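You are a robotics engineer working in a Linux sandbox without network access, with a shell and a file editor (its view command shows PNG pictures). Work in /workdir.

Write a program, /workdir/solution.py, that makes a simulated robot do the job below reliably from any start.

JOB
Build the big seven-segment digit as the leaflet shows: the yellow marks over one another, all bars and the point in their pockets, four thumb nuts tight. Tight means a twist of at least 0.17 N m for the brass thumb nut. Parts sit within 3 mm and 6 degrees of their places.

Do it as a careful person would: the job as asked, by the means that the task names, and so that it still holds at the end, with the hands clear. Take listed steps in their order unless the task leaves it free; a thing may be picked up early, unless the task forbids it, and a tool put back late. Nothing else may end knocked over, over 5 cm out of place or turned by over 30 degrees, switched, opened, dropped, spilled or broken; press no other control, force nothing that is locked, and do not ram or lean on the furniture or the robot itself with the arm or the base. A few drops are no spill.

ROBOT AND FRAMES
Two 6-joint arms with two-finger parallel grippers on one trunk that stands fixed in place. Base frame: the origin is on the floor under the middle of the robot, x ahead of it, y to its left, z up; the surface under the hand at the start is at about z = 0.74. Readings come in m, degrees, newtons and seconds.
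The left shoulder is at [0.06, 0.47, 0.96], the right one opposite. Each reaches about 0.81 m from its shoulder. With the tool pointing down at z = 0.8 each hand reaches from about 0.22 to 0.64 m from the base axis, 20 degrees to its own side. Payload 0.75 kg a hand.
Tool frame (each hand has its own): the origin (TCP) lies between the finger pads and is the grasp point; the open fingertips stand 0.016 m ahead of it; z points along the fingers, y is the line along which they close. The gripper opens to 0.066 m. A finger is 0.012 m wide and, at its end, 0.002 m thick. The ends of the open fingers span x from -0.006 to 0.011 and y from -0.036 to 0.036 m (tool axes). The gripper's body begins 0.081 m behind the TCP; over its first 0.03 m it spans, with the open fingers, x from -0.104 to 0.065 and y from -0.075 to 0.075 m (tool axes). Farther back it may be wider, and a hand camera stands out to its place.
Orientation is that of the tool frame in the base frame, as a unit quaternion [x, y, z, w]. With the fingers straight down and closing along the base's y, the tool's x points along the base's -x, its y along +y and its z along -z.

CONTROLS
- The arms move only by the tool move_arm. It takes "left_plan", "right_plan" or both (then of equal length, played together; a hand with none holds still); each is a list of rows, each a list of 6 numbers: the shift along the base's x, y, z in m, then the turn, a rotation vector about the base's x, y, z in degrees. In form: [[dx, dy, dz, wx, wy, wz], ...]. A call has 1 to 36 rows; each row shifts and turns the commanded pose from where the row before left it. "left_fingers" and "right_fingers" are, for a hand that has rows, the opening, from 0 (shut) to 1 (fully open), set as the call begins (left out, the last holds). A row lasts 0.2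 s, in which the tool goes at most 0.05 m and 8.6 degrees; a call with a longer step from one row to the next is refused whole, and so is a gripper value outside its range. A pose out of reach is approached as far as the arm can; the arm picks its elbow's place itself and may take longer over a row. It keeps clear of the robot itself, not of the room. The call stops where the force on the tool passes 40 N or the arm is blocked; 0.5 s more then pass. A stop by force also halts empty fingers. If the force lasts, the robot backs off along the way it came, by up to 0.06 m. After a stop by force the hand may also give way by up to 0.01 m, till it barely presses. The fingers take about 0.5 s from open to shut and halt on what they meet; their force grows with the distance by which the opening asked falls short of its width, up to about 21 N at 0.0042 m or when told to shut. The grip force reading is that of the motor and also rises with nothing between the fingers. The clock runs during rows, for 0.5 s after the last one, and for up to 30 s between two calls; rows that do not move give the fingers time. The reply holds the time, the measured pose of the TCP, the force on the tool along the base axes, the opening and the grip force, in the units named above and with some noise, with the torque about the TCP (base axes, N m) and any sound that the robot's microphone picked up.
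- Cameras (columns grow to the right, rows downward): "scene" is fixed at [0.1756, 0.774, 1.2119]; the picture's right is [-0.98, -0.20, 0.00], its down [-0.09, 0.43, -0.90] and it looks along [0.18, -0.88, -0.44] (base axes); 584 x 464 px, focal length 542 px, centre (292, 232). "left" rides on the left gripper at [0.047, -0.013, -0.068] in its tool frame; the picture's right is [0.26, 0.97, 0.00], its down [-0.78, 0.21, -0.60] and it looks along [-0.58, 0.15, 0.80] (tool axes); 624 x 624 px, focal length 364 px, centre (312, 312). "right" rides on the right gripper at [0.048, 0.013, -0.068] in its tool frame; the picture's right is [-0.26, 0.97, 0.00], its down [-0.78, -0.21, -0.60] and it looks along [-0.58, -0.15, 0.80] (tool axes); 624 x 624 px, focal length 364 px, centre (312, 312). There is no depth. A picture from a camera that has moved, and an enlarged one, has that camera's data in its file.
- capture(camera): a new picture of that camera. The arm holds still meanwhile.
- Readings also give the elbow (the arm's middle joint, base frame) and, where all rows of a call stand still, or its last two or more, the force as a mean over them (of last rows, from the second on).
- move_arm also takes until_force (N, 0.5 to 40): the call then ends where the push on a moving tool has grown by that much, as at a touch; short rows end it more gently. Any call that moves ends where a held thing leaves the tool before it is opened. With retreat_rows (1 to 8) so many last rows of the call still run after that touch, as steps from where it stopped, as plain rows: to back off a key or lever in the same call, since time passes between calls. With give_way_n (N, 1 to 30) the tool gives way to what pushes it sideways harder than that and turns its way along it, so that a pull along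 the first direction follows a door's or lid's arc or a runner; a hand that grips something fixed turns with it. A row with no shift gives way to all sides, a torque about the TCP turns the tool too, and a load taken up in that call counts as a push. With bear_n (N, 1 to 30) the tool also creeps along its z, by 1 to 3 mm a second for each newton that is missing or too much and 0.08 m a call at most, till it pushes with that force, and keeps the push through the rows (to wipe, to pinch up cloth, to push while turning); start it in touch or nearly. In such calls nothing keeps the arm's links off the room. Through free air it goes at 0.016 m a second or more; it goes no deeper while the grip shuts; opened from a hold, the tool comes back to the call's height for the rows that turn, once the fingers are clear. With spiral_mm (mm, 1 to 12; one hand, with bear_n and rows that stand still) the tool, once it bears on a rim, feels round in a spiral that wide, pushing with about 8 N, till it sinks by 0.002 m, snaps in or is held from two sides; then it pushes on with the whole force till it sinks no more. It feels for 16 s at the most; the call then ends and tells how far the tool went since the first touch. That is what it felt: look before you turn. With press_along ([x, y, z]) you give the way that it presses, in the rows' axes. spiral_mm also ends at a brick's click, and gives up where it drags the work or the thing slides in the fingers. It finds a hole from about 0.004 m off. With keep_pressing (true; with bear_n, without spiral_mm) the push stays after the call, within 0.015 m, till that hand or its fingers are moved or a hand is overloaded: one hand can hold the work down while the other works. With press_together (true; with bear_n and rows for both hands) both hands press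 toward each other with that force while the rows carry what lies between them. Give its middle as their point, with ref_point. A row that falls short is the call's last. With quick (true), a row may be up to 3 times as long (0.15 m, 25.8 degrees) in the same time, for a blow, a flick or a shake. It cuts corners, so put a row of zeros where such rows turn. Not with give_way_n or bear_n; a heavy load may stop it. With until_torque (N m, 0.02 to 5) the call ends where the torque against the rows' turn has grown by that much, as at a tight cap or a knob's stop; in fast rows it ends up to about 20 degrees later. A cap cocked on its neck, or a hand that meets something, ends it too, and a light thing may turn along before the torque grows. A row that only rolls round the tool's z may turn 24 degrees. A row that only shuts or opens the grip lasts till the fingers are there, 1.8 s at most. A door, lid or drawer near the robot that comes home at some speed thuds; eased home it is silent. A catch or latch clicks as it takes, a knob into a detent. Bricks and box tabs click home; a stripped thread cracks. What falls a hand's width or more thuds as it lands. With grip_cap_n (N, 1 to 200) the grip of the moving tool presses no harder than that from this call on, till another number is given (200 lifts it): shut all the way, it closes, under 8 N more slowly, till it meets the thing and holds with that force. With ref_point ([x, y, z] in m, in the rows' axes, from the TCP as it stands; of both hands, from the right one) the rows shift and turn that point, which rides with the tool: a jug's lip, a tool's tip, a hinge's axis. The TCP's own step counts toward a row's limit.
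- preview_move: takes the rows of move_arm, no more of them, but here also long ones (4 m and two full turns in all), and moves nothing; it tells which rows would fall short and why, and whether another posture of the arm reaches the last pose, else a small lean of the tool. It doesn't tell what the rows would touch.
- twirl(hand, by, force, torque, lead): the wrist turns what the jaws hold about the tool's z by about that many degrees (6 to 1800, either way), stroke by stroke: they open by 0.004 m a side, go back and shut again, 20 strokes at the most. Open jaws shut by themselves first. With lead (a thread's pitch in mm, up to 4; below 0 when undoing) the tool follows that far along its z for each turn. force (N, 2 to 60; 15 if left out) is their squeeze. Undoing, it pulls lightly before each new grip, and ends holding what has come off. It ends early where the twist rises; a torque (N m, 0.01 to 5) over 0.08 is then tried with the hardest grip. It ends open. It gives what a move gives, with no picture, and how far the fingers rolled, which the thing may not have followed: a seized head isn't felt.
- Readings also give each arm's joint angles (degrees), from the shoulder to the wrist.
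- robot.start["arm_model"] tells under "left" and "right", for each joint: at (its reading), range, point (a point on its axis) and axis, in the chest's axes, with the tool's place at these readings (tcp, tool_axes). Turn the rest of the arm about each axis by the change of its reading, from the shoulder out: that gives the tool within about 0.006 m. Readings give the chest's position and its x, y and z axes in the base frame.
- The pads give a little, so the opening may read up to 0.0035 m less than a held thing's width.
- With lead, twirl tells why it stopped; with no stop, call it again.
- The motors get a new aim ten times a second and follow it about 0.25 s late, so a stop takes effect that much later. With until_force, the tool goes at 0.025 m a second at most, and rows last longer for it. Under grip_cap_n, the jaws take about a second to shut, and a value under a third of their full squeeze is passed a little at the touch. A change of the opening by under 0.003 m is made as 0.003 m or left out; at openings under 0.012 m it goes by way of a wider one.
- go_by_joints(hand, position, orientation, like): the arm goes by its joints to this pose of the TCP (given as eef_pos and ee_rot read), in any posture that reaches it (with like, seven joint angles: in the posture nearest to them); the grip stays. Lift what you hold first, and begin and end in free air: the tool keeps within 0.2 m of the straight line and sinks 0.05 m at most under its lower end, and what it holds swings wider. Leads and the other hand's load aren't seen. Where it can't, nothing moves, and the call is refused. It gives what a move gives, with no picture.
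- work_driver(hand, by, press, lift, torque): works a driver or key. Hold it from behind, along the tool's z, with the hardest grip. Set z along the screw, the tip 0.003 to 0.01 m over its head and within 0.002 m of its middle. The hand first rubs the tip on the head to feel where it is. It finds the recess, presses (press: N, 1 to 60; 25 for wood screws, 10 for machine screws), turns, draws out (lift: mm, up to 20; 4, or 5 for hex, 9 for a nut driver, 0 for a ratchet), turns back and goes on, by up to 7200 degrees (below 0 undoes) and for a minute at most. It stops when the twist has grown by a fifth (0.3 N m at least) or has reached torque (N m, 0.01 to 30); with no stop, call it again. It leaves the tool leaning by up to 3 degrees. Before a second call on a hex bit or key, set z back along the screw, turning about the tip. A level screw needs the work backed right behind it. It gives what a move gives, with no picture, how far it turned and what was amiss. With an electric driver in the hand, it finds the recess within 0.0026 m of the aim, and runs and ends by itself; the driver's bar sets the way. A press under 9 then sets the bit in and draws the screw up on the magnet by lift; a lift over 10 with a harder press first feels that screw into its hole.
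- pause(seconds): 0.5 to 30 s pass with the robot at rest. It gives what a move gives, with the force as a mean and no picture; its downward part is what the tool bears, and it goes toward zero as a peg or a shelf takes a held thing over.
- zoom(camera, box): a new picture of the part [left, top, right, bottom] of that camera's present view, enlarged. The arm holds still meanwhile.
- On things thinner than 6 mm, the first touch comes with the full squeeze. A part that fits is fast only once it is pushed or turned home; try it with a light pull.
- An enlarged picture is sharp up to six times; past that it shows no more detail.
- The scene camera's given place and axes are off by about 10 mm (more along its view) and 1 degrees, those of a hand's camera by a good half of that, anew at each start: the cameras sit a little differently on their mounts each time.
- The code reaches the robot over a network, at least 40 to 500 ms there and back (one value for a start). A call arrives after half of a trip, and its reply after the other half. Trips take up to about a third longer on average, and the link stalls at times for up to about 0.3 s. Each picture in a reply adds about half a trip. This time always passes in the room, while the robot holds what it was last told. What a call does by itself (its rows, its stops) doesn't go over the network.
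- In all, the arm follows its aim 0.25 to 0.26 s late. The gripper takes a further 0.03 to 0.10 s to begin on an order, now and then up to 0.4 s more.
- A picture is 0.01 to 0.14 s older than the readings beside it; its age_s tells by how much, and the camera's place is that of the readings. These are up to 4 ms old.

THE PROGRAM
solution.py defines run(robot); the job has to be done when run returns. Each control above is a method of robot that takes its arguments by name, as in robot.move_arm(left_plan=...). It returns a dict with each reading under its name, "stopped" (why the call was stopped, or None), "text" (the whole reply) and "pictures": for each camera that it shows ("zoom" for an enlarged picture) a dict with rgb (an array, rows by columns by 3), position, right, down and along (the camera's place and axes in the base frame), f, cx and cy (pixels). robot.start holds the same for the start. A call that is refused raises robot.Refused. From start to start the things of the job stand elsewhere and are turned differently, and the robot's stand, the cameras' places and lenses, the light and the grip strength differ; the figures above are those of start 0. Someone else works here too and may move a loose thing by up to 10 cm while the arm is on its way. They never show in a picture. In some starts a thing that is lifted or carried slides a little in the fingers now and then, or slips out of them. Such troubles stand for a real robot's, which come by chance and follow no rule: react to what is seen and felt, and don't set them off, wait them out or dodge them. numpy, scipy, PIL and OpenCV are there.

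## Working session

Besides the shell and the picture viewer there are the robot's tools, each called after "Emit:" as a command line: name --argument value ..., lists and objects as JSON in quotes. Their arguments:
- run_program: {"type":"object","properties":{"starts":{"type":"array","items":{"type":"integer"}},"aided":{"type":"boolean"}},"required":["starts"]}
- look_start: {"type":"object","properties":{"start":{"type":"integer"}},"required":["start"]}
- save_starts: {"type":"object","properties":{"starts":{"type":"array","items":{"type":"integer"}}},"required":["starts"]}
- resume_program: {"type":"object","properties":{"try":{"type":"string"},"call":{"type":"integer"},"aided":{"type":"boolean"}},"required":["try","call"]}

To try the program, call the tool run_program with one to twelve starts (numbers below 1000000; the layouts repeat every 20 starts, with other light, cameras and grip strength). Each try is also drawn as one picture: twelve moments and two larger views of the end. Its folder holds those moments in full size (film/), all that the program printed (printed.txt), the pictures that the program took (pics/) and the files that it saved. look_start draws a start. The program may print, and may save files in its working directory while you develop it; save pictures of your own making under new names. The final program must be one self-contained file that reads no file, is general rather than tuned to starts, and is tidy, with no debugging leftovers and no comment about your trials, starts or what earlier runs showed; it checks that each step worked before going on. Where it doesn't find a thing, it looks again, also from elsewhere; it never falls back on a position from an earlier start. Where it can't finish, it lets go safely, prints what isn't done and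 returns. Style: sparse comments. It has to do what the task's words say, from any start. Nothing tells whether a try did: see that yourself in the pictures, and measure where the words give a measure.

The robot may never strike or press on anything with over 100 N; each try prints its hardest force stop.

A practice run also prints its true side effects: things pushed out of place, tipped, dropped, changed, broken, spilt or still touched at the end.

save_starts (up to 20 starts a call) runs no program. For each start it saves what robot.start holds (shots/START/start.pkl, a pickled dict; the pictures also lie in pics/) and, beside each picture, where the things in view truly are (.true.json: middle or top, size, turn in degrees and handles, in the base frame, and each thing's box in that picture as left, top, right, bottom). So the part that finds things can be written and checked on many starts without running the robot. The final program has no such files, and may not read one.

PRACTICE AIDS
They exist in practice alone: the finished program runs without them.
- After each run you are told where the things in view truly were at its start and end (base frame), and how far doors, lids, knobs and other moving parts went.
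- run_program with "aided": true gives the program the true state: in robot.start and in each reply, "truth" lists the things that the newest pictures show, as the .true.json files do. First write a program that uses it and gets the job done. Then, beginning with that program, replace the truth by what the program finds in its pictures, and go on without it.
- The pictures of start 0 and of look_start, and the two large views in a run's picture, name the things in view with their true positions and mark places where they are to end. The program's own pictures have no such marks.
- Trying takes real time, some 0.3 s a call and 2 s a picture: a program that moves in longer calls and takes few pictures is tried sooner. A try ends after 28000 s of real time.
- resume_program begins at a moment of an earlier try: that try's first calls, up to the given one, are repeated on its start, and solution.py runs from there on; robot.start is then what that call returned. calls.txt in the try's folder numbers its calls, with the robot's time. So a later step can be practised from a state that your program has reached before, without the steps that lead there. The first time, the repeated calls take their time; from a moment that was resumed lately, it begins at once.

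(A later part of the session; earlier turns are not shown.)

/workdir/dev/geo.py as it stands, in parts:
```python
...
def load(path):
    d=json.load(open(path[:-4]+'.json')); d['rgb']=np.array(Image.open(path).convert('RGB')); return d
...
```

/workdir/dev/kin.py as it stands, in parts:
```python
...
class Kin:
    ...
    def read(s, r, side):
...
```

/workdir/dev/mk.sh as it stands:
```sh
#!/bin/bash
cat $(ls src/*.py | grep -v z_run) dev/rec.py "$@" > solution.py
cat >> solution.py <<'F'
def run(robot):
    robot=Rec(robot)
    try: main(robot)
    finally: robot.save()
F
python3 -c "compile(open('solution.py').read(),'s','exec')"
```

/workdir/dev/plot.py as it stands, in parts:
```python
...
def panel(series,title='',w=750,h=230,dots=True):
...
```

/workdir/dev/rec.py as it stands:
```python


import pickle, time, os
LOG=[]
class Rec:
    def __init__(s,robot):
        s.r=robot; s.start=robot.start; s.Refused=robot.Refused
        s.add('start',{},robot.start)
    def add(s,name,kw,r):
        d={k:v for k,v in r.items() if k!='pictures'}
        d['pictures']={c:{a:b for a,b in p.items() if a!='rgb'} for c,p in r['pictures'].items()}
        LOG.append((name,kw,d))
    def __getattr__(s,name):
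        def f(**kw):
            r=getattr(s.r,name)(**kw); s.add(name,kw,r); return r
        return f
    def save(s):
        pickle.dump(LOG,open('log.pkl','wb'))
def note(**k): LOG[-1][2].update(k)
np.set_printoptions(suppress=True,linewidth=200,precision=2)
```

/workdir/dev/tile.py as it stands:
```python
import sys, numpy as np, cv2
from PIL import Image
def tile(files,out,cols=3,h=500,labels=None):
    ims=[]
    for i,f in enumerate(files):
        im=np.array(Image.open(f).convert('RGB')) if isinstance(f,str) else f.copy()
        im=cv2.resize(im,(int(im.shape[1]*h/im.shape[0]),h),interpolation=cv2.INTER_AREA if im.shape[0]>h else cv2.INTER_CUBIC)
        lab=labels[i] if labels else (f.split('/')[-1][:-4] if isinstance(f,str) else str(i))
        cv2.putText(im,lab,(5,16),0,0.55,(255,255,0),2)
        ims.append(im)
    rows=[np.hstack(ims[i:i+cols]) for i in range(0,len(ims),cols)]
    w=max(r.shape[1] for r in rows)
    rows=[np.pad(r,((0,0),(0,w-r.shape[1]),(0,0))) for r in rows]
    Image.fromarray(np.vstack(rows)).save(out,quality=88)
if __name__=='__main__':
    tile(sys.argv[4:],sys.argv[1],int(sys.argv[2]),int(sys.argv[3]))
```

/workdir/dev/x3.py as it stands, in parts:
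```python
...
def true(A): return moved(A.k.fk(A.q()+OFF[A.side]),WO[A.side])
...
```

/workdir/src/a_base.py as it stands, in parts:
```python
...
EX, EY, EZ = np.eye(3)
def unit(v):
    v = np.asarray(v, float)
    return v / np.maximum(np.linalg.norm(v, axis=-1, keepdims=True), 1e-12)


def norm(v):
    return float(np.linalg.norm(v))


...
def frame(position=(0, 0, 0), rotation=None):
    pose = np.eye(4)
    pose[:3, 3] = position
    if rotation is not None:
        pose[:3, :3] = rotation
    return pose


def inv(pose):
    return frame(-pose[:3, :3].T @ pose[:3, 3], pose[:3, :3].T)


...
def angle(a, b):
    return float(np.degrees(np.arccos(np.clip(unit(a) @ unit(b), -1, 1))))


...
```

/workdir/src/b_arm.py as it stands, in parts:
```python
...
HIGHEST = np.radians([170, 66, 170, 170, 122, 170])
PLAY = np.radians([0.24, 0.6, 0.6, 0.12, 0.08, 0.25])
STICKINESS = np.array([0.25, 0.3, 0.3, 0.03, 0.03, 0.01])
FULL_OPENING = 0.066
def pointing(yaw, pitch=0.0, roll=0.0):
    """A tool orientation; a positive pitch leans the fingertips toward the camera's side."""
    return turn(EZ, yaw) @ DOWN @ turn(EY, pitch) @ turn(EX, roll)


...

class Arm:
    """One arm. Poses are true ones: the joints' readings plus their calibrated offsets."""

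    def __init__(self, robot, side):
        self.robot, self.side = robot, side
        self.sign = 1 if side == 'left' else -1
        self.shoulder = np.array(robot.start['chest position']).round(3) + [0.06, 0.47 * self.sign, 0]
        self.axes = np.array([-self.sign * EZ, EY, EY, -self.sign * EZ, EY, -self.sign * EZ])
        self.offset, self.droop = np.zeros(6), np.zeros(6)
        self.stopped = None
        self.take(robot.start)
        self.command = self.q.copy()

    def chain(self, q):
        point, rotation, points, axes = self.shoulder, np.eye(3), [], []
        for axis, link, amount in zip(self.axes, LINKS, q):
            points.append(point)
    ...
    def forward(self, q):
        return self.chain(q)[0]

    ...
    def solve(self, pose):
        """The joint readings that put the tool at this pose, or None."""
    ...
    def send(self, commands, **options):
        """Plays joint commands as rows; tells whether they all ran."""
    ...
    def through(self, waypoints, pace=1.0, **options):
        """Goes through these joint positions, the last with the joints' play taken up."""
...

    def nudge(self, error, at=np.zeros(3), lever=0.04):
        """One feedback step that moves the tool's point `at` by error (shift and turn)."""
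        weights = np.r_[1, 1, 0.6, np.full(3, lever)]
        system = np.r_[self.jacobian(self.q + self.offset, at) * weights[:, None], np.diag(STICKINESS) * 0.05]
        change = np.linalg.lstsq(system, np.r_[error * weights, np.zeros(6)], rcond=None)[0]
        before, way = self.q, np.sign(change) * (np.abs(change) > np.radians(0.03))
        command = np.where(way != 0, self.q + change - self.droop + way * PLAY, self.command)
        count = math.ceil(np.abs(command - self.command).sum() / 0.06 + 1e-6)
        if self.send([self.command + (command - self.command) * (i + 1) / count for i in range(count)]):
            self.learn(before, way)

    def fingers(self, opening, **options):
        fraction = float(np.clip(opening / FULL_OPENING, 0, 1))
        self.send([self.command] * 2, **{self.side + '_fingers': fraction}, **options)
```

Emit:
run_program --starts '[29]' --aided true

```text
start 29: the program crashed; ended at 168 s after 113 calls; force stops 0; side effects: none; picture: runs/011_start29/film.png
truly, at the start (base frame, m): green lamp board middle [0.435, 0.125, 0.765], turned -90.0 degrees; black reflector middle [0.435, -0.185, 0.759], turned -90.0 degrees; red decimal point middle [0.534, -0.388, 0.76], turned -64.0 degrees; red segment bar middle [0.345, -0.295, 0.76], turned -90.0 degrees; red segment bar middle [0.345, -0.37, 0.76], turned -90.0 degrees; red segment bar middle [0.397, -0.295, 0.76], turned -90.0 degrees; red segment bar middle [0.397, -0.37, 0.76], turned -90.0 degrees; red segment bar middle [0.449, -0.295, 0.76], turned -90.0 degrees; red segment bar middle [0.449, -0.37, 0.76], turned -90.0 degrees; red segment bar middle [0.501, -0.295, 0.76], turned -90.0 degrees; white spacer middle [0.366, 0.368, 0.747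], turned 166.0 degrees; white spacer middle [0.45, 0.319, 0.759], turned -109.0 degrees; white spacer middle [0.395, 0.303, 0.759], turned -154.0 degrees; white spacer middle [0.519, 0.232, 0.759], turned 90.0 degrees; brass thumb nut middle [0.451, 0.271, 0.756], turned 36.0 degrees; brass thumb nut middle [0.347, 0.248, 0.756], turned -71.0 degrees
truly, at the end (base frame, m): green lamp board middle [0.435, 0.125, 0.765], turned -90.0 degrees; black reflector middle [0.435, -0.185, 0.759], turned -90.0 degrees; red decimal point middle [0.534, -0.388, 0.76], turned -64.0 degrees; red segment bar middle [0.345, -0.295, 0.76], turned -90.0 degrees; red segment bar middle [0.345, -0.37, 0.76], turned -90.0 degrees; red segment bar middle [0.397, -0.295, 0.76], turned -90.0 degrees; red segment bar middle [0.397, -0.37, 0.76], turned -90.0 degrees; red segment bar middle [0.449, -0.37, 0.76], turned -90.0 degrees; white spacer middle [0.366, 0.368, 0.747], turned 166.0 degrees; white spacer middle [0.45, 0.319, 0.759], turned -109.0 degrees; white spacer middle [0.395, 0.303, 0.759], turned -154.0 degrees; white spacer middle [0.519, 0.232, 0.759], turned 90.0 degrees; brass thumb nut middle [0.451, 0.271, 0.756], turned 36.0 degrees; brass thumb nut middle [0.347, 0.248, 0.756], turned -71.0 degrees; brass thumb nut middle [0.421, 0.375, 0.747], turned -7.0 degrees; brass thumb nut middle [0.53, 0.338, 0.756], turned 86.0 degrees
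Traceback (most recent call last):
  File "solution.py", line 259, in run
    try: main(robot)
         ~~~~^^^^^^^
  File "solution.py", line 249, in main
    A.through([A.solve(moved(T,[0,0,.06]))]); A.through([A.solve(moved(T,[0,0,.018]))])
    ~~~~~~~~~^^^^^^^^^^^^^^^^^^^^^^^^^^^^^^^
  File "solution.py", line 183, in through
    before, way = self.q, np.sign(waypoints[-1] - ([self.q] + waypoints)[-2])
                                  ~~~~~~~~~~~~~~^~~~~~~~~~~~~~~~~~~~~~~~~~~~
TypeError: unsupported operand type(s) for -: 'NoneType' and 'float'
```

```bash
cd /workdir/dev; cat > m10.py <<'E'
import pickle,sys,numpy as np,plot
np.set_printoptions(suppress=True,linewidth=220,precision=2)
P=[];allr={}
for f in sys.argv[1:]:
    L=pickle.load(open(f'../runs/{f}/log.pkl','rb')); C={}
    for n,k,r in L:
        if 'case' in r: C.setdefault(r['case'],[]).append(r['err'])
    for c,e in C.items():
        e=np.array(e); i=np.arange(len(e)); allr.setdefault(c[0],[]).extend([x for x in e if abs(x[2])<.009 and x[2]>-.005])
        P.append(plot.panel([(i,np.clip(e[:,0]*1e3,-3,3)),(i,np.clip(e[:,1]*1e3,-3,3)),(i,np.clip(-e[:,2]*1e3/6,-3,3)),(i,np.degrees(np.linalg.norm(e[:,3:],axis=1)))],f'{f[4:]} {c}',w=260,h=170))
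plot.save(P,6)
for v,a in allr.items():
    a=np.array(a); print(v,len(a),np.percentile(np.hypot(a[:,0],a[:,1])*1e3,[50,75,90,97]),np.percentile(np.degrees(np.linalg.norm(a[:,3:],axis=1)),[50,90]))
E
python3 m10.py 011_start29
```

```text
0 20 [1.13 1.81 2.23 2.66] [0.33 0.58]
1 18 [0.73 0.99 1.21 1.27] [0.66 1.14]
2 16 [0.68 0.8  0.97 1.09] [0.62 0.86]
```

View /workdir/view/a.png

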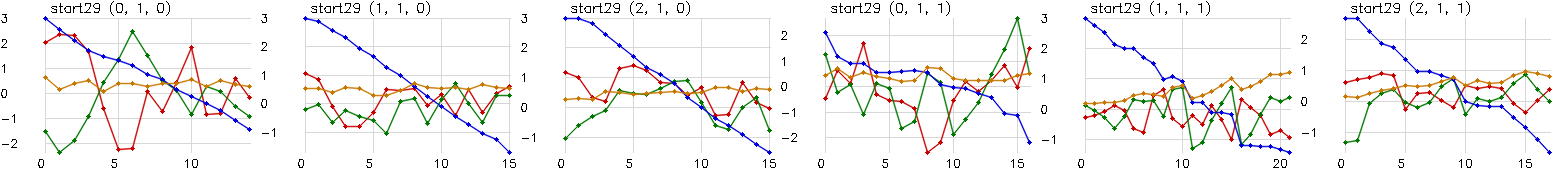

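```bash
cd /workdir
python3 - <<'E'
s=open('src/b_arm.py').read()
s=s.replace("PLAY = np.radians([0.24, 0.6, 0.6, 0.12, 0.08, 0.25])\nSTICKINESS = np.array([0.25, 0.3, 0.3, 0.03, 0.03, 0.01])","PLAY = np.radians([0.2, 0.4, 0.35, 0.05, 0.03, 0.2])\nSTICKINESS = np.array([0.15, 0.02, 0.15, 0.003, 0.003, 0.001])")
a=s.index("    def nudge("); b=s.index("    def fingers(")
s=s[:a]+'''    def nudge(self, error, at=np.zeros(3), feed=np.zeros(3), lever=0.04):
        """One feedback step for the tool's point `at`: the wrist, which sticks least, takes most of the error."""
        jacobian = self.jacobian(self.q + self.offset, at)
        weights = np.r_[1, 1, 1, np.full(3, lever)]
        system = np.r_[jacobian * weights[:, None], np.diag(STICKINESS)]
        change = np.linalg.lstsq(system, np.r_[error * weights, np.zeros(6)], rcond=None)[0]
        return self.send([self.command + 0.45 * change + np.linalg.solve(jacobian, np.r_[feed, 0, 0, 0])])

'''+s[b:]
s=s.replace("        self.command = self.q.copy()\n\n    def chain","        self.command = self.q.copy()\n        self.nominal_mount = inv(self.forward(self.q)) @ camera_pose(robot.start['pictures'][side])\n        self.mount = self.nominal_mount\n\n    def chain")
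s=s.replace("class Arm:",'''def camera_pose(picture):
    left, _, right = np.linalg.svd(np.array([picture['right'], picture['down'], picture['along']]).T)
    return frame(picture['position'], left @ right)


class Arm:''')
open('src/b_arm.py','w').write(s)
E
cat > dev/x8.py <<'E'
def viewpoint(arm,target,dist,R):
    sight=unit([-.29,.075*arm.sign,.95])
    return frame(np.array(target)-R@(arm.mount[:3,3]+dist*sight),R)
def shoot(arm,tag,box=None):
    r=arm.robot.zoom(camera=arm.side,box=box) if box else arm.robot.capture(camera=arm.side)
    note(tag=tag,side=arm.side,q=arm.q,width=arm.width)
def go(A,q):
    up=np.radians([0,-6,0,0,0,0]); A.through([A.q+up,q+up,q])
def main(robot):
    L=Arm(robot,'left'); R=Arm(robot,'right')
    th=robot.start['truth']
    th=th if isinstance(th,list) else th['things']
    base=np.array([t for t in th if 'reflector' in t['name']][0]['centre'])+[0,.155,0]
    for A,B,s in ((L,R,1),(R,L,-1)):
        B.through([B.solve(frame((.25,-.45*s,1.0),pointing(0)))])
        C=[]
        for tgt in (base,base+[0,.12*s,0]):
            for yaw in range(-180,180,30):
                for pitch in (-30,0,30):
                    for roll in (-25,0,25):
                        Rm=pointing(yaw,pitch,roll); T=viewpoint(A,tgt,.25,Rm); q=A.solve(T)
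                        if q is not None and T[2,3]>.885 and angle(tgt-(T@A.mount)[:3,3],-EZ)<42 and q[2]>.6 and abs(q[5])<2.6 and T[0,3]<base[0]+.08: C.append(q)
        C=np.array(C); S=C*[1,2,1.5,1.5,1.5,.6]; pick=[int(np.argmin(np.abs(C[:,3:]-[0,1.2,0]).sum(1)))]
        while len(pick)<8: pick.append(int(np.argmax(np.min([np.linalg.norm(S-S[k],axis=1) for k in pick],0))))
        print(len(C))
        for q in sorted(C[pick],key=lambda q:q[5]): go(A,q); shoot(A,'cal')
        for dx,dy in ((-.09,.34),(.07,.34),(0,.42)):
            tgt=base+[dx,dy*s,-.01]; az=np.degrees(np.arctan2(*(tgt-A.shoulder)[1::-1]))
            for pitch in (10,0,-10,-20,-30):
                q=A.solve(viewpoint(A,tgt,.29,pointing(az,pitch)))
                if q is not None: go(A,q); shoot(A,'survey'); break
        for dx,dy in ((-.092,.048),(.092,.048)):
            tgt=base+[dx,dy*s,.03]; az=np.degrees(np.arctan2(*(tgt-A.shoulder)[1::-1]))
            for pitch in (0,-10,-20,-30,-40):
                q=A.solve(viewpoint(A,tgt,.19,pointing(az,pitch)))
                if q is not None: go(A,q); shoot(A,'stud'); shoot(A,'studzoom',[162,20,462,320]); break
        A.through([A.q+np.radians([0,-10,0,0,0,0])])
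E
dev/mk.sh dev/x8.py; python3 -c "
import pickle
L=pickle.load(open('runs/011_start29/log.pkl','rb')); print(type(L[0][2]['truth']), str(L[0][2]['truth'])[:300])"
```

```text
<class 'list'> [{'name': 'green lamp board', 'centre': [0.435, 0.125, 0.765], 'size': [0.124, 0.212, 0.015], 'yaw': -90.0, 'tilt': 0, 'foot_top_z': [0.757, 0.772]}, {'name': 'black reflector', 'centre': [0.435, -0.185, 0.759], 'size': [0.124, 0.212, 0.02], 'yaw': -90.0, 'tilt': 0, 'foot_top_z': [0.749, 0.769]}, {'
```

Emit:
run_program --starts '[21,42,63,84,110,135]' --aided true

```text
start 21: the program ran to its end; ended at 241 s after 73 calls; force stops 0; side effects: none; picture: runs/012_start21/film.png
truly, at the start (base frame, m): green lamp board middle [0.385, 0.175, 0.765], turned -90.0 degrees; black reflector middle [0.385, -0.135, 0.759], turned -90.0 degrees; red decimal point middle [0.482, -0.258, 0.76], turned -120.0 degrees; red segment bar middle [0.295, -0.245, 0.76], turned -90.0 degrees; red segment bar middle [0.298, -0.305, 0.76], turned -175.0 degrees; red segment bar middle [0.481, -0.322, 0.76], turned 130.0 degrees; red segment bar middle [0.347, -0.32, 0.76], turned -90.0 degrees; red segment bar middle [0.399, -0.245, 0.76], turned -90.0 degrees; red segment bar middle [0.413, -0.309, 0.76], turned -6.0 degrees; red segment bar middle [0.451, -0.245, 0.76], turned -90.0 degrees; white spacer middle [0.301, 0.27, 0.759], turned 46.0 degrees; white spacer middle [0.322, 0.422, 0.747], turned 164.0 degrees; white spacer middle [0.352, 0.418, 0.75], turned 82.0 degrees; white spacer middle [0.469, 0.282, 0.759], turned 90.0 degrees; brass thumb nut middle [0.301, 0.35, 0.756], turned 90.0 degrees; brass thumb nut middle [0.344, 0.289, 0.756], turned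 -95.0 degrees
truly, at the end (base frame, m): green lamp board middle [0.385, 0.175, 0.765], turned -90.0 degrees; black reflector middle [0.385, -0.135, 0.759], turned -90.0 degrees; red segment bar middle [0.481, -0.322, 0.76], turned 130.0 degrees; red segment bar middle [0.413, -0.309, 0.76], turned -6.0 degrees; white spacer middle [0.301, 0.27, 0.759], turned 46.0 degrees; white spacer middle [0.322, 0.422, 0.747], turned 164.0 degrees; white spacer middle [0.352, 0.418, 0.75], turned 82.0 degrees; brass thumb nut middle [0.301, 0.35, 0.756], turned 90.0 degrees; brass thumb nut middle [0.344, 0.289, 0.756], turned -95.0 degrees; brass thumb nut middle [0.405, 0.399, 0.756], turned 120.0 degrees; brass thumb nut middle [0.469, 0.35, 0.756], turned 90.0 degrees; digit base middle [0.385, 0.02, 0.783], turned -90.0 degrees; digit kit board middle [0.385, 0.02, 0.748], turned -90.0 degrees; big digit leaflet middle [0.652, 0.081, 0.873], turned -90.0 degrees; blue cloth middle [0.714, -0.275, 0.763], its own corners [[0.737, -0.233, 0.741], [0.785, -0.345, 0.746], [0.607, -0.31, 0.741], [0.656, -0.151, 0.747]], 20% lying open
75
65

start 42: the program ran to its end; ended at 219 s after 71 calls; force stops 0; side effects: none; picture: runs/012_start42/film.png
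truly, at the start (base frame, m): green lamp board middle [0.385, 0.075, 0.765], turned -90.0 degrees; black reflector middle [0.385, -0.235, 0.759], turned -90.0 degrees; red decimal point middle [0.478, -0.373, 0.76], turned 87.0 degrees; red segment bar middle [0.295, -0.345, 0.76], turned -90.0 degrees; red segment bar middle [0.295, -0.42, 0.76], turned -90.0 degrees; red segment bar middle [0.347, -0.345, 0.76], turned -90.0 degrees; red segment bar middle [0.347, -0.42, 0.76], turned -90.0 degrees; red segment bar middle [0.399, -0.345, 0.76], turned -90.0 degrees; red segment bar middle [0.482, -0.431, 0.76], turned -140.0 degrees; red segment bar middle [0.451, -0.345, 0.76], turned -90.0 degrees; white spacer middle [0.341, 0.25, 0.759], turned 137.0 degrees; white spacer middle [0.374, 0.169, 0.759], turned 19.0 degrees; white spacer middle [0.342, 0.203, 0.759], turned -98.0 degrees; white spacer middle [0.476, 0.318, 0.747], turned -177.0 degrees; brass thumb nut middle [0.281, 0.242, 0.756], turned -95.0 degrees; brass thumb nut middle [0.354, 0.308, 0.752], turned 155.0 degrees
truly, at the end (base frame, m): green lamp board middle [0.385, 0.075, 0.765], turned -90.0 degrees; black reflector middle [0.385, -0.235, 0.759], turned -90.0 degrees; red segment bar middle [0.295, -0.345, 0.76], turned -90.0 degrees; red segment bar middle [0.295, -0.42, 0.76], turned -90.0 degrees; red segment bar middle [0.347, -0.345, 0.76], turned -90.0 degrees; red segment bar middle [0.347, -0.42, 0.76], turned -90.0 degrees; white spacer middle [0.341, 0.25, 0.759], turned 137.0 degrees; white spacer middle [0.374, 0.169, 0.759], turned 19.0 degrees; white spacer middle [0.342, 0.203, 0.759], turned -98.0 degrees; white spacer middle [0.476, 0.318, 0.747], turned -177.0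 degrees; brass thumb nut middle [0.281, 0.242, 0.756], turned -95.0 degrees; brass thumb nut middle [0.354, 0.308, 0.752], turned 155.0 degrees; brass thumb nut middle [0.419, 0.284, 0.756], turned -42.0 degrees; brass thumb nut middle [0.469, 0.25, 0.756], turned 90.0 degrees; digit base middle [0.385, -0.08, 0.783], turned -90.0 degrees; digit kit board middle [0.385, -0.08, 0.748], turned -90.0 degrees
52
89

start 63: the program ran to its end; ended at 243 s after 71 calls; force stops 0; side effects: none; picture: runs/012_start63/film.png
truly, at the start (base frame, m): green lamp board middle [0.485, 0.125, 0.765], turned -90.0 degrees; black reflector middle [0.485, -0.185, 0.759], turned -90.0 degrees; red decimal point middle [0.573, -0.393, 0.76], turned 62.0 degrees; red segment bar middle [0.395, -0.295, 0.76], turned -90.0 degrees; red segment bar middle [0.398, -0.383, 0.76], turned -54.0 degrees; red segment bar middle [0.447, -0.295, 0.76], turned -90.0 degrees; red segment bar middle [0.442, -0.384, 0.76], turned -87.0 degrees; red segment bar middle [0.499, -0.295, 0.76], turned -90.0 degrees; red segment bar middle [0.499, -0.37, 0.76], turned -90.0 degrees; red segment bar middle [0.567, -0.3, 0.76], turned -74.0 degrees; white spacer middle [0.491, 0.252, 0.759], turned -47.0 degrees; white spacer middle [0.447, 0.278, 0.759], turned 3.0 degrees; white spacer middle [0.403, 0.337, 0.759], turned -86.0 degrees; white spacer middle [0.572, 0.28, 0.759], turned -56.0 degrees; brass thumb nut middle [0.449, 0.342, 0.756], turned 27.0 degrees; brass thumb nut middle [0.549, 0.358, 0.751], turned 147.0 degrees
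truly, at the end (base frame, m): green lamp board middle [0.485, 0.125, 0.765], turned -90.0 degrees; black reflector middle [0.485, -0.185, 0.759], turned -90.0 degrees; red decimal point middle [0.573, -0.393, 0.76], turned 62.0 degrees; red segment bar middle [0.395, -0.295, 0.76], turned -90.0 degrees; red segment bar middle [0.398, -0.383, 0.76], turned -54.0 degrees; red segment bar middle [0.447, -0.295, 0.76], turned -90.0 degrees; red segment bar middle [0.442, -0.384, 0.76], turned -87.0 degrees; red segment bar middle [0.499, -0.295, 0.76], turned -90.0 degrees; red segment bar middle [0.499, -0.37, 0.76], turned -90.0 degrees; red segment bar middle [0.567, -0.3, 0.76], turned -74.0 degrees; white spacer middle [0.491, 0.252, 0.759], turned -47.0 degrees; white spacer middle [0.447, 0.278, 0.759], turned 3.0 degrees; white spacer middle [0.403, 0.337, 0.759], turned -86.0 degrees; white spacer middle [0.572, 0.28, 0.759], turned -56.0 degrees; brass thumb nut middle [0.449, 0.342, 0.756], turned 27.0 degrees; brass thumb nut middle [0.549, 0.358, 0.751], turned 147.0 degrees
45
56

start 84: the program ran to its end; ended at 231 s after 71 calls; force stops 0; side effects: none; picture: runs/012_start84/film.png
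truly, at the start (base frame, m): green lamp board middle [0.404, 0.122, 0.764], turned 92.0 degrees; black reflector middle [0.485, -0.185, 0.759], turned -90.0 degrees; red decimal point middle [0.551, -0.37, 0.76], turned 90.0 degrees; red segment bar middle [0.395, -0.295, 0.76], turned -90.0 degrees; red segment bar middle [0.395, -0.37, 0.76], turned -90.0 degrees; red segment bar middle [0.447, -0.295, 0.76], turned -90.0 degrees; red segment bar middle [0.449, -0.384, 0.76], turned 127.0 degrees; red segment bar middle [0.499, -0.295, 0.76], turned -90.0 degrees; red segment bar middle [0.499, -0.37, 0.76], turned -90.0 degrees; red segment bar middle [0.55, -0.326, 0.76], turned -179.0 degrees; white spacer middle [0.401, 0.232, 0.759], turned 90.0 degrees; white spacer middle [0.456, 0.374, 0.75], turned 0.0 degrees; white spacer middle [0.517, 0.37, 0.747], turned 180.0 degrees; white spacer middle [0.569, 0.232, 0.759], turned 90.0 degrees; brass thumb nut middle [0.407, 0.349, 0.756], turned 136.0 degrees; brass thumb nut middle [0.514, 0.311, 0.756], turned -29.0 degrees
truly, at the end (base frame, m): green lamp board middle [0.404, 0.122, 0.764], turned 92.0 degrees; black reflector middle [0.485, -0.185, 0.759], turned -90.0 degrees; white spacer middle [0.401, 0.232, 0.759], turned 90.0 degrees; white spacer middle [0.456, 0.374, 0.75], turned 0.0 degrees; white spacer middle [0.517, 0.37, 0.747], turned 180.0 degrees; white spacer middle [0.569, 0.232, 0.759], turned 90.0 degrees; brass thumb nut middle [0.407, 0.349, 0.756], turned 136.0 degrees; brass thumb nut middle [0.514, 0.311, 0.756], turned -29.0 degrees; brass thumb nut middle [0.459, 0.257, 0.756], turned -157.0 degrees; brass thumb nut middle [0.569, 0.3, 0.756], turned 90.0 degrees;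 digit base middle [0.485, -0.03, 0.783], turned -90.0 degrees; digit kit board middle [0.485, -0.03, 0.748], turned -90.0 degrees; big digit leaflet middle [0.798, 0.056, 0.873], turned -97.0 degrees; blue cloth middle [0.814, -0.325, 0.763], its own corners [[0.837, -0.283, 0.741], [0.885, -0.395, 0.746], [0.707, -0.36, 0.741], [0.756, -0.201, 0.747]], 20% lying open
45
56

start 110: the program ran to its end; ended at 211 s after 70 calls; force stops 0; side effects: none; picture: runs/012_start110/film.png
truly, at the start (base frame, m): green lamp board middle [0.51, 0.083, 0.765], turned -84.0 degrees; black reflector middle [0.535, -0.235, 0.759], turned -90.0 degrees; red decimal point middle [0.634, -0.411, 0.76], turned 12.0 degrees; red segment bar middle [0.445, -0.345, 0.76], turned -90.0 degrees; red segment bar middle [0.445, -0.42, 0.76], turned -90.0 degrees; red segment bar middle [0.497, -0.345, 0.76], turned -90.0 degrees; red segment bar middle [0.497, -0.42, 0.76], turned -90.0 degrees; red segment bar middle [0.549, -0.345, 0.76], turned -90.0 degrees; red segment bar middle [0.628, -0.358, 0.76], turned 18.0 degrees; white spacer middle [0.528, 0.264, 0.759], turned 93.0 degrees; white spacer middle [0.518, 0.215, 0.759], turned -173.0 degrees; white spacer middle [0.598, 0.208, 0.759], turned -32.0 degrees; white spacer middle [0.42, 0.188, 0.759], turned 147.0 degrees; brass thumb nut middle [0.43, 0.298, 0.756], turned -16.0 degrees; brass thumb nut middle [0.594, 0.308, 0.751], turned -4.0 degrees; brass thumb nut middle [0.543, 0.311, 0.75], turned 21.0 degrees
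truly, at the end (base frame, m): green lamp board middle [0.51, 0.083, 0.765], turned -84.0 degrees; black reflector middle [0.535, -0.235, 0.759], turned -90.0 degrees; red decimal point middle [0.634, -0.411, 0.76], turned 12.0 degrees; red segment bar middle [0.445, -0.345, 0.76], turned -90.0 degrees; red segment bar middle [0.445, -0.42, 0.76], turned -90.0 degrees; red segment bar middle [0.497, -0.345, 0.76], turned -90.0 degrees; red segment bar middle [0.497, -0.42, 0.76], turned -90.0 degrees; red segment bar middle [0.549, -0.345, 0.76], turned -90.0 degrees; red segment bar middle [0.549, -0.42, 0.76], turned -90.0 degrees; red segment bar middle [0.628, -0.358, 0.76], turned 18.0 degrees; white spacer middle [0.528, 0.264, 0.759], turned 93.0 degrees; white spacer middle [0.518, 0.215, 0.759], turned -173.0 degrees; white spacer middle [0.598, 0.208, 0.759], turned -32.0 degrees; white spacer middle [0.42, 0.188, 0.759], turned 147.0 degrees; brass thumb nut middle [0.43, 0.298, 0.756], turned -16.0 degrees; brass thumb nut middle [0.594, 0.308, 0.751], turned -4.0 degrees
23
54

start 135: the program ran to its end; ended at 241 s after 70 calls; force stops 0; side effects: none; picture: runs/012_start135/film.png
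truly, at the start (base frame, m): green lamp board middle [0.485, 0.075, 0.765], turned -90.0 degrees; black reflector middle [0.453, -0.225, 0.759], turned 85.0 degrees; red decimal point middle [0.57, -0.421, 0.76], turned -55.0 degrees; red segment bar middle [0.395, -0.345, 0.76], turned -90.0 degrees; red segment bar middle [0.395, -0.42, 0.76], turned -90.0 degrees; red segment bar middle [0.447, -0.345, 0.76], turned -90.0 degrees; red segment bar middle [0.447, -0.42, 0.76], turned -90.0 degrees; red segment bar middle [0.48, -0.346, 0.76], turned -78.0 degrees; red segment bar middle [0.499, -0.42, 0.76], turned -90.0 degrees; red segment bar middle [0.551, -0.345, 0.76], turned -90.0 degrees; white spacer middle [0.542, 0.31, 0.75], turned 2.0 degrees; white spacer middle [0.42, 0.16, 0.759], turned 118.0 degrees; white spacer middle [0.491, 0.321, 0.75], turned 52.0 degrees; white spacer middle [0.583, 0.162, 0.759], turned 20.0 degrees; brass thumb nut middle [0.39, 0.265, 0.756], turned -126.0 degrees; brass thumb nut middle [0.468, 0.224, 0.756], turned -68.0 degrees
truly, at the end (base frame, m): green lamp board middle [0.485, 0.075, 0.765], turned -90.0 degrees; black reflector middle [0.453, -0.225, 0.759], turned 85.0 degrees; red decimal point middle [0.57, -0.421, 0.76], turned -55.0 degrees; red segment bar middle [0.395, -0.345, 0.76], turned -90.0 degrees; red segment bar middle [0.395, -0.42, 0.76], turned -90.0 degrees; red segment bar middle [0.447, -0.345, 0.76], turned -90.0 degrees; red segment bar middle [0.447, -0.42, 0.76], turned -90.0 degrees; red segment bar middle [0.48, -0.346, 0.76], turned -78.0 degrees; red segment bar middle [0.499, -0.42, 0.76], turned -90.0 degrees; red segment bar middle [0.551, -0.345, 0.76], turned -90.0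 degrees; white spacer middle [0.542, 0.31, 0.75], turned 2.0 degrees; white spacer middle [0.42, 0.16, 0.759], turned 118.0 degrees; white spacer middle [0.491, 0.321, 0.75], turned 52.0 degrees; white spacer middle [0.583, 0.162, 0.759], turned 20.0 degrees; brass thumb nut middle [0.39, 0.265, 0.756], turned -126.0 degrees; brass thumb nut middle [0.468, 0.224, 0.756], turned -68.0 degrees
42
71
```

```bash
cd /workdir/dev; python3 - <<'E'
import pickle,glob
seen={}
for f in sorted(glob.glob('../runs/012*/log.pkl')):
    for n,k,r in pickle.load(open(f,'rb')):
        for t in r.get('truth',[]):
            key=(t['name'],f[8:19]) if 'leaflet' in t['name'] else t['name']
            if key not in seen and not any(x in t['name'] for x in ('red','spacer','nut','lamp','reflector')): seen[key]=1; print(f[8:20],{a:b for a,b in t.items() if a not in('corners',)})
E
cd ..; F=$(ls runs/012_start84/pics/*.png | grep -v '/000_'); python3 dev/tile.py view/a.jpg 8 245 $F
```

```text
(no output)
```

View /workdir/view/a.jpg

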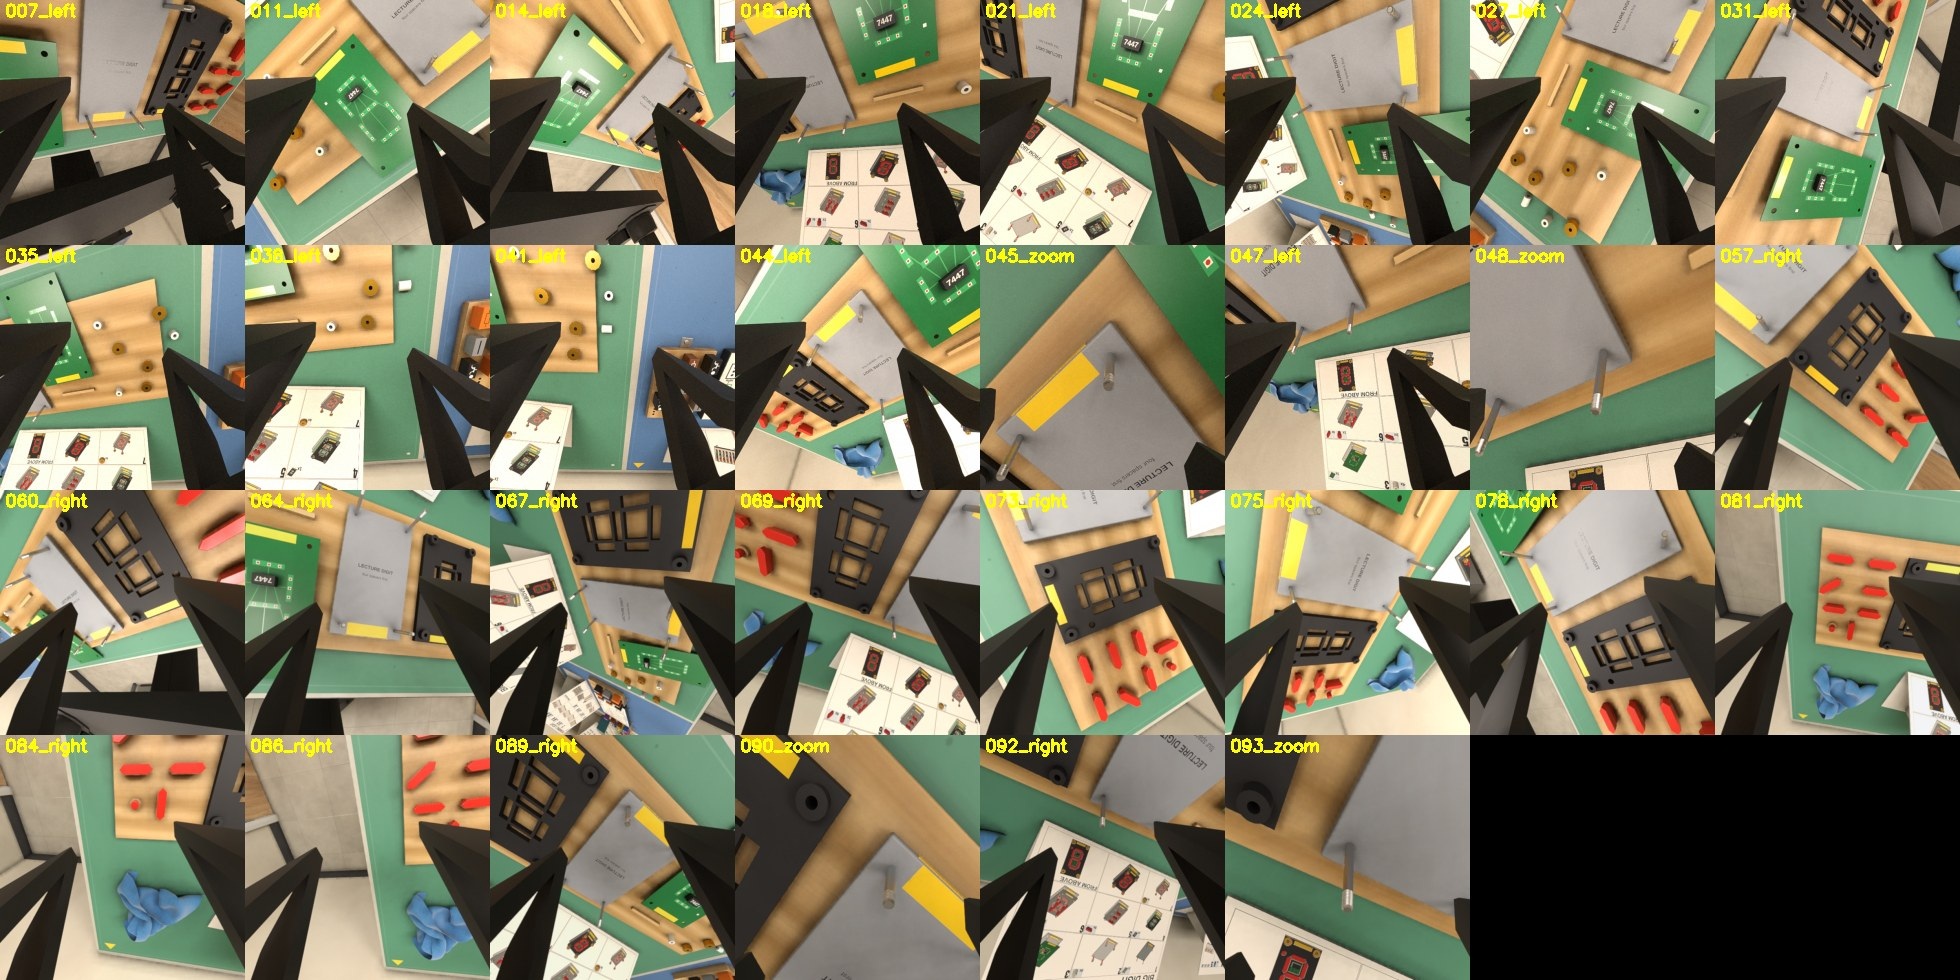

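```bash
cd /workdir/dev; python3 - <<'E'
import pickle,glob,json
L=pickle.load(open('../runs/012_start84/log.pkl','rb'))
print([len(r.get('truth',[])) for n,k,r in L if n=='capture'])
seen={}
for f in sorted(glob.glob('../shots/*/pics/*.true.json'))+glob.glob('../runs/*/pics/*.true.json')+glob.glob('../start0/pics/*.true.json'):
    for t in json.load(open(f))['things']:
        key=(t['name'],f[8:12]) if 'leaflet' in t['name'] else t['name']
        if key not in seen and not any(x in t['name'] for x in ('red','spacer','nut','lamp','reflector')): seen[key]=1; print(f[8:12],{a:b for a,b in t.items() if a not in('corners','box')})
print(L[-1][2].keys())
E
```

```text
[16, 16, 16, 16, 16, 16, 16, 16, 16, 16, 16, 16, 16, 16, 16, 16, 16, 16, 16, 16, 16, 16, 16, 16, 16, 16]
dict_keys(['stopped', 'text', 'time', 'left_eef_pos', 'left_ee_rot', 'left_force', 'left_torque', 'left_gripper_width', 'left_grasp_force', 'left_joint angles', 'left_elbow', 'right_eef_pos', 'right_ee_rot', 'right_force', 'right_torque', 'right_gripper_width', 'right_grasp_force', 'right_joint angles', 'right_elbow', "right joints allow a turn about the tool's z of", 'chest position', 'chest axes', 'truth', 'pictures'])
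```

```bash
cd /workdir/dev; cat > m12.py <<'E'
import glob,numpy as np,cv2
from PIL import Image
from tile import tile
ims=[];lab=[]
for run in sorted(glob.glob('../runs/012*')):
    for side in ('left','right'):
        acc=np.zeros((300,400,3)); cnt=np.zeros((300,400))
        for f in sorted(glob.glob(f'{run}/pics/*_{side}.png'))[1:]:
            im=cv2.blur(np.array(Image.open(f).convert('RGB')).astype('f4'),(3,3))[::2,::2].reshape(-1,3); im=im[im.max(1)>60]
            l=np.log(im+8); a=l[:,0]-l[:,1]; b=l[:,1]-l[:,2]
            x=np.clip((a+1.2)/3.2*400,0,399).astype(int); y=np.clip((2.2-b)/3*300,0,299).astype(int)
            np.add.at(acc,(y,x),im); np.add.at(cnt,(y,x),1)
        w=np.clip(np.log1p(cnt)/4,0,1)[...,None]; o=(acc/np.maximum(cnt,1)[...,None]*w).astype('u1')
        for a in np.arange(-1,2,.5):
            for b in np.arange(-.5,2.1,.5): cv2.drawMarker(o,(int((a+1.2)*125),int((2.2-b)*100)),(0,255,255) if a or b else (255,0,255),0,5)
        ims.append(o); lab.append(run[17:]+side)
tile(ims,'../view/a.jpg',4,300,lab)
E
python3 m12.py
```

```text
(no output)
```

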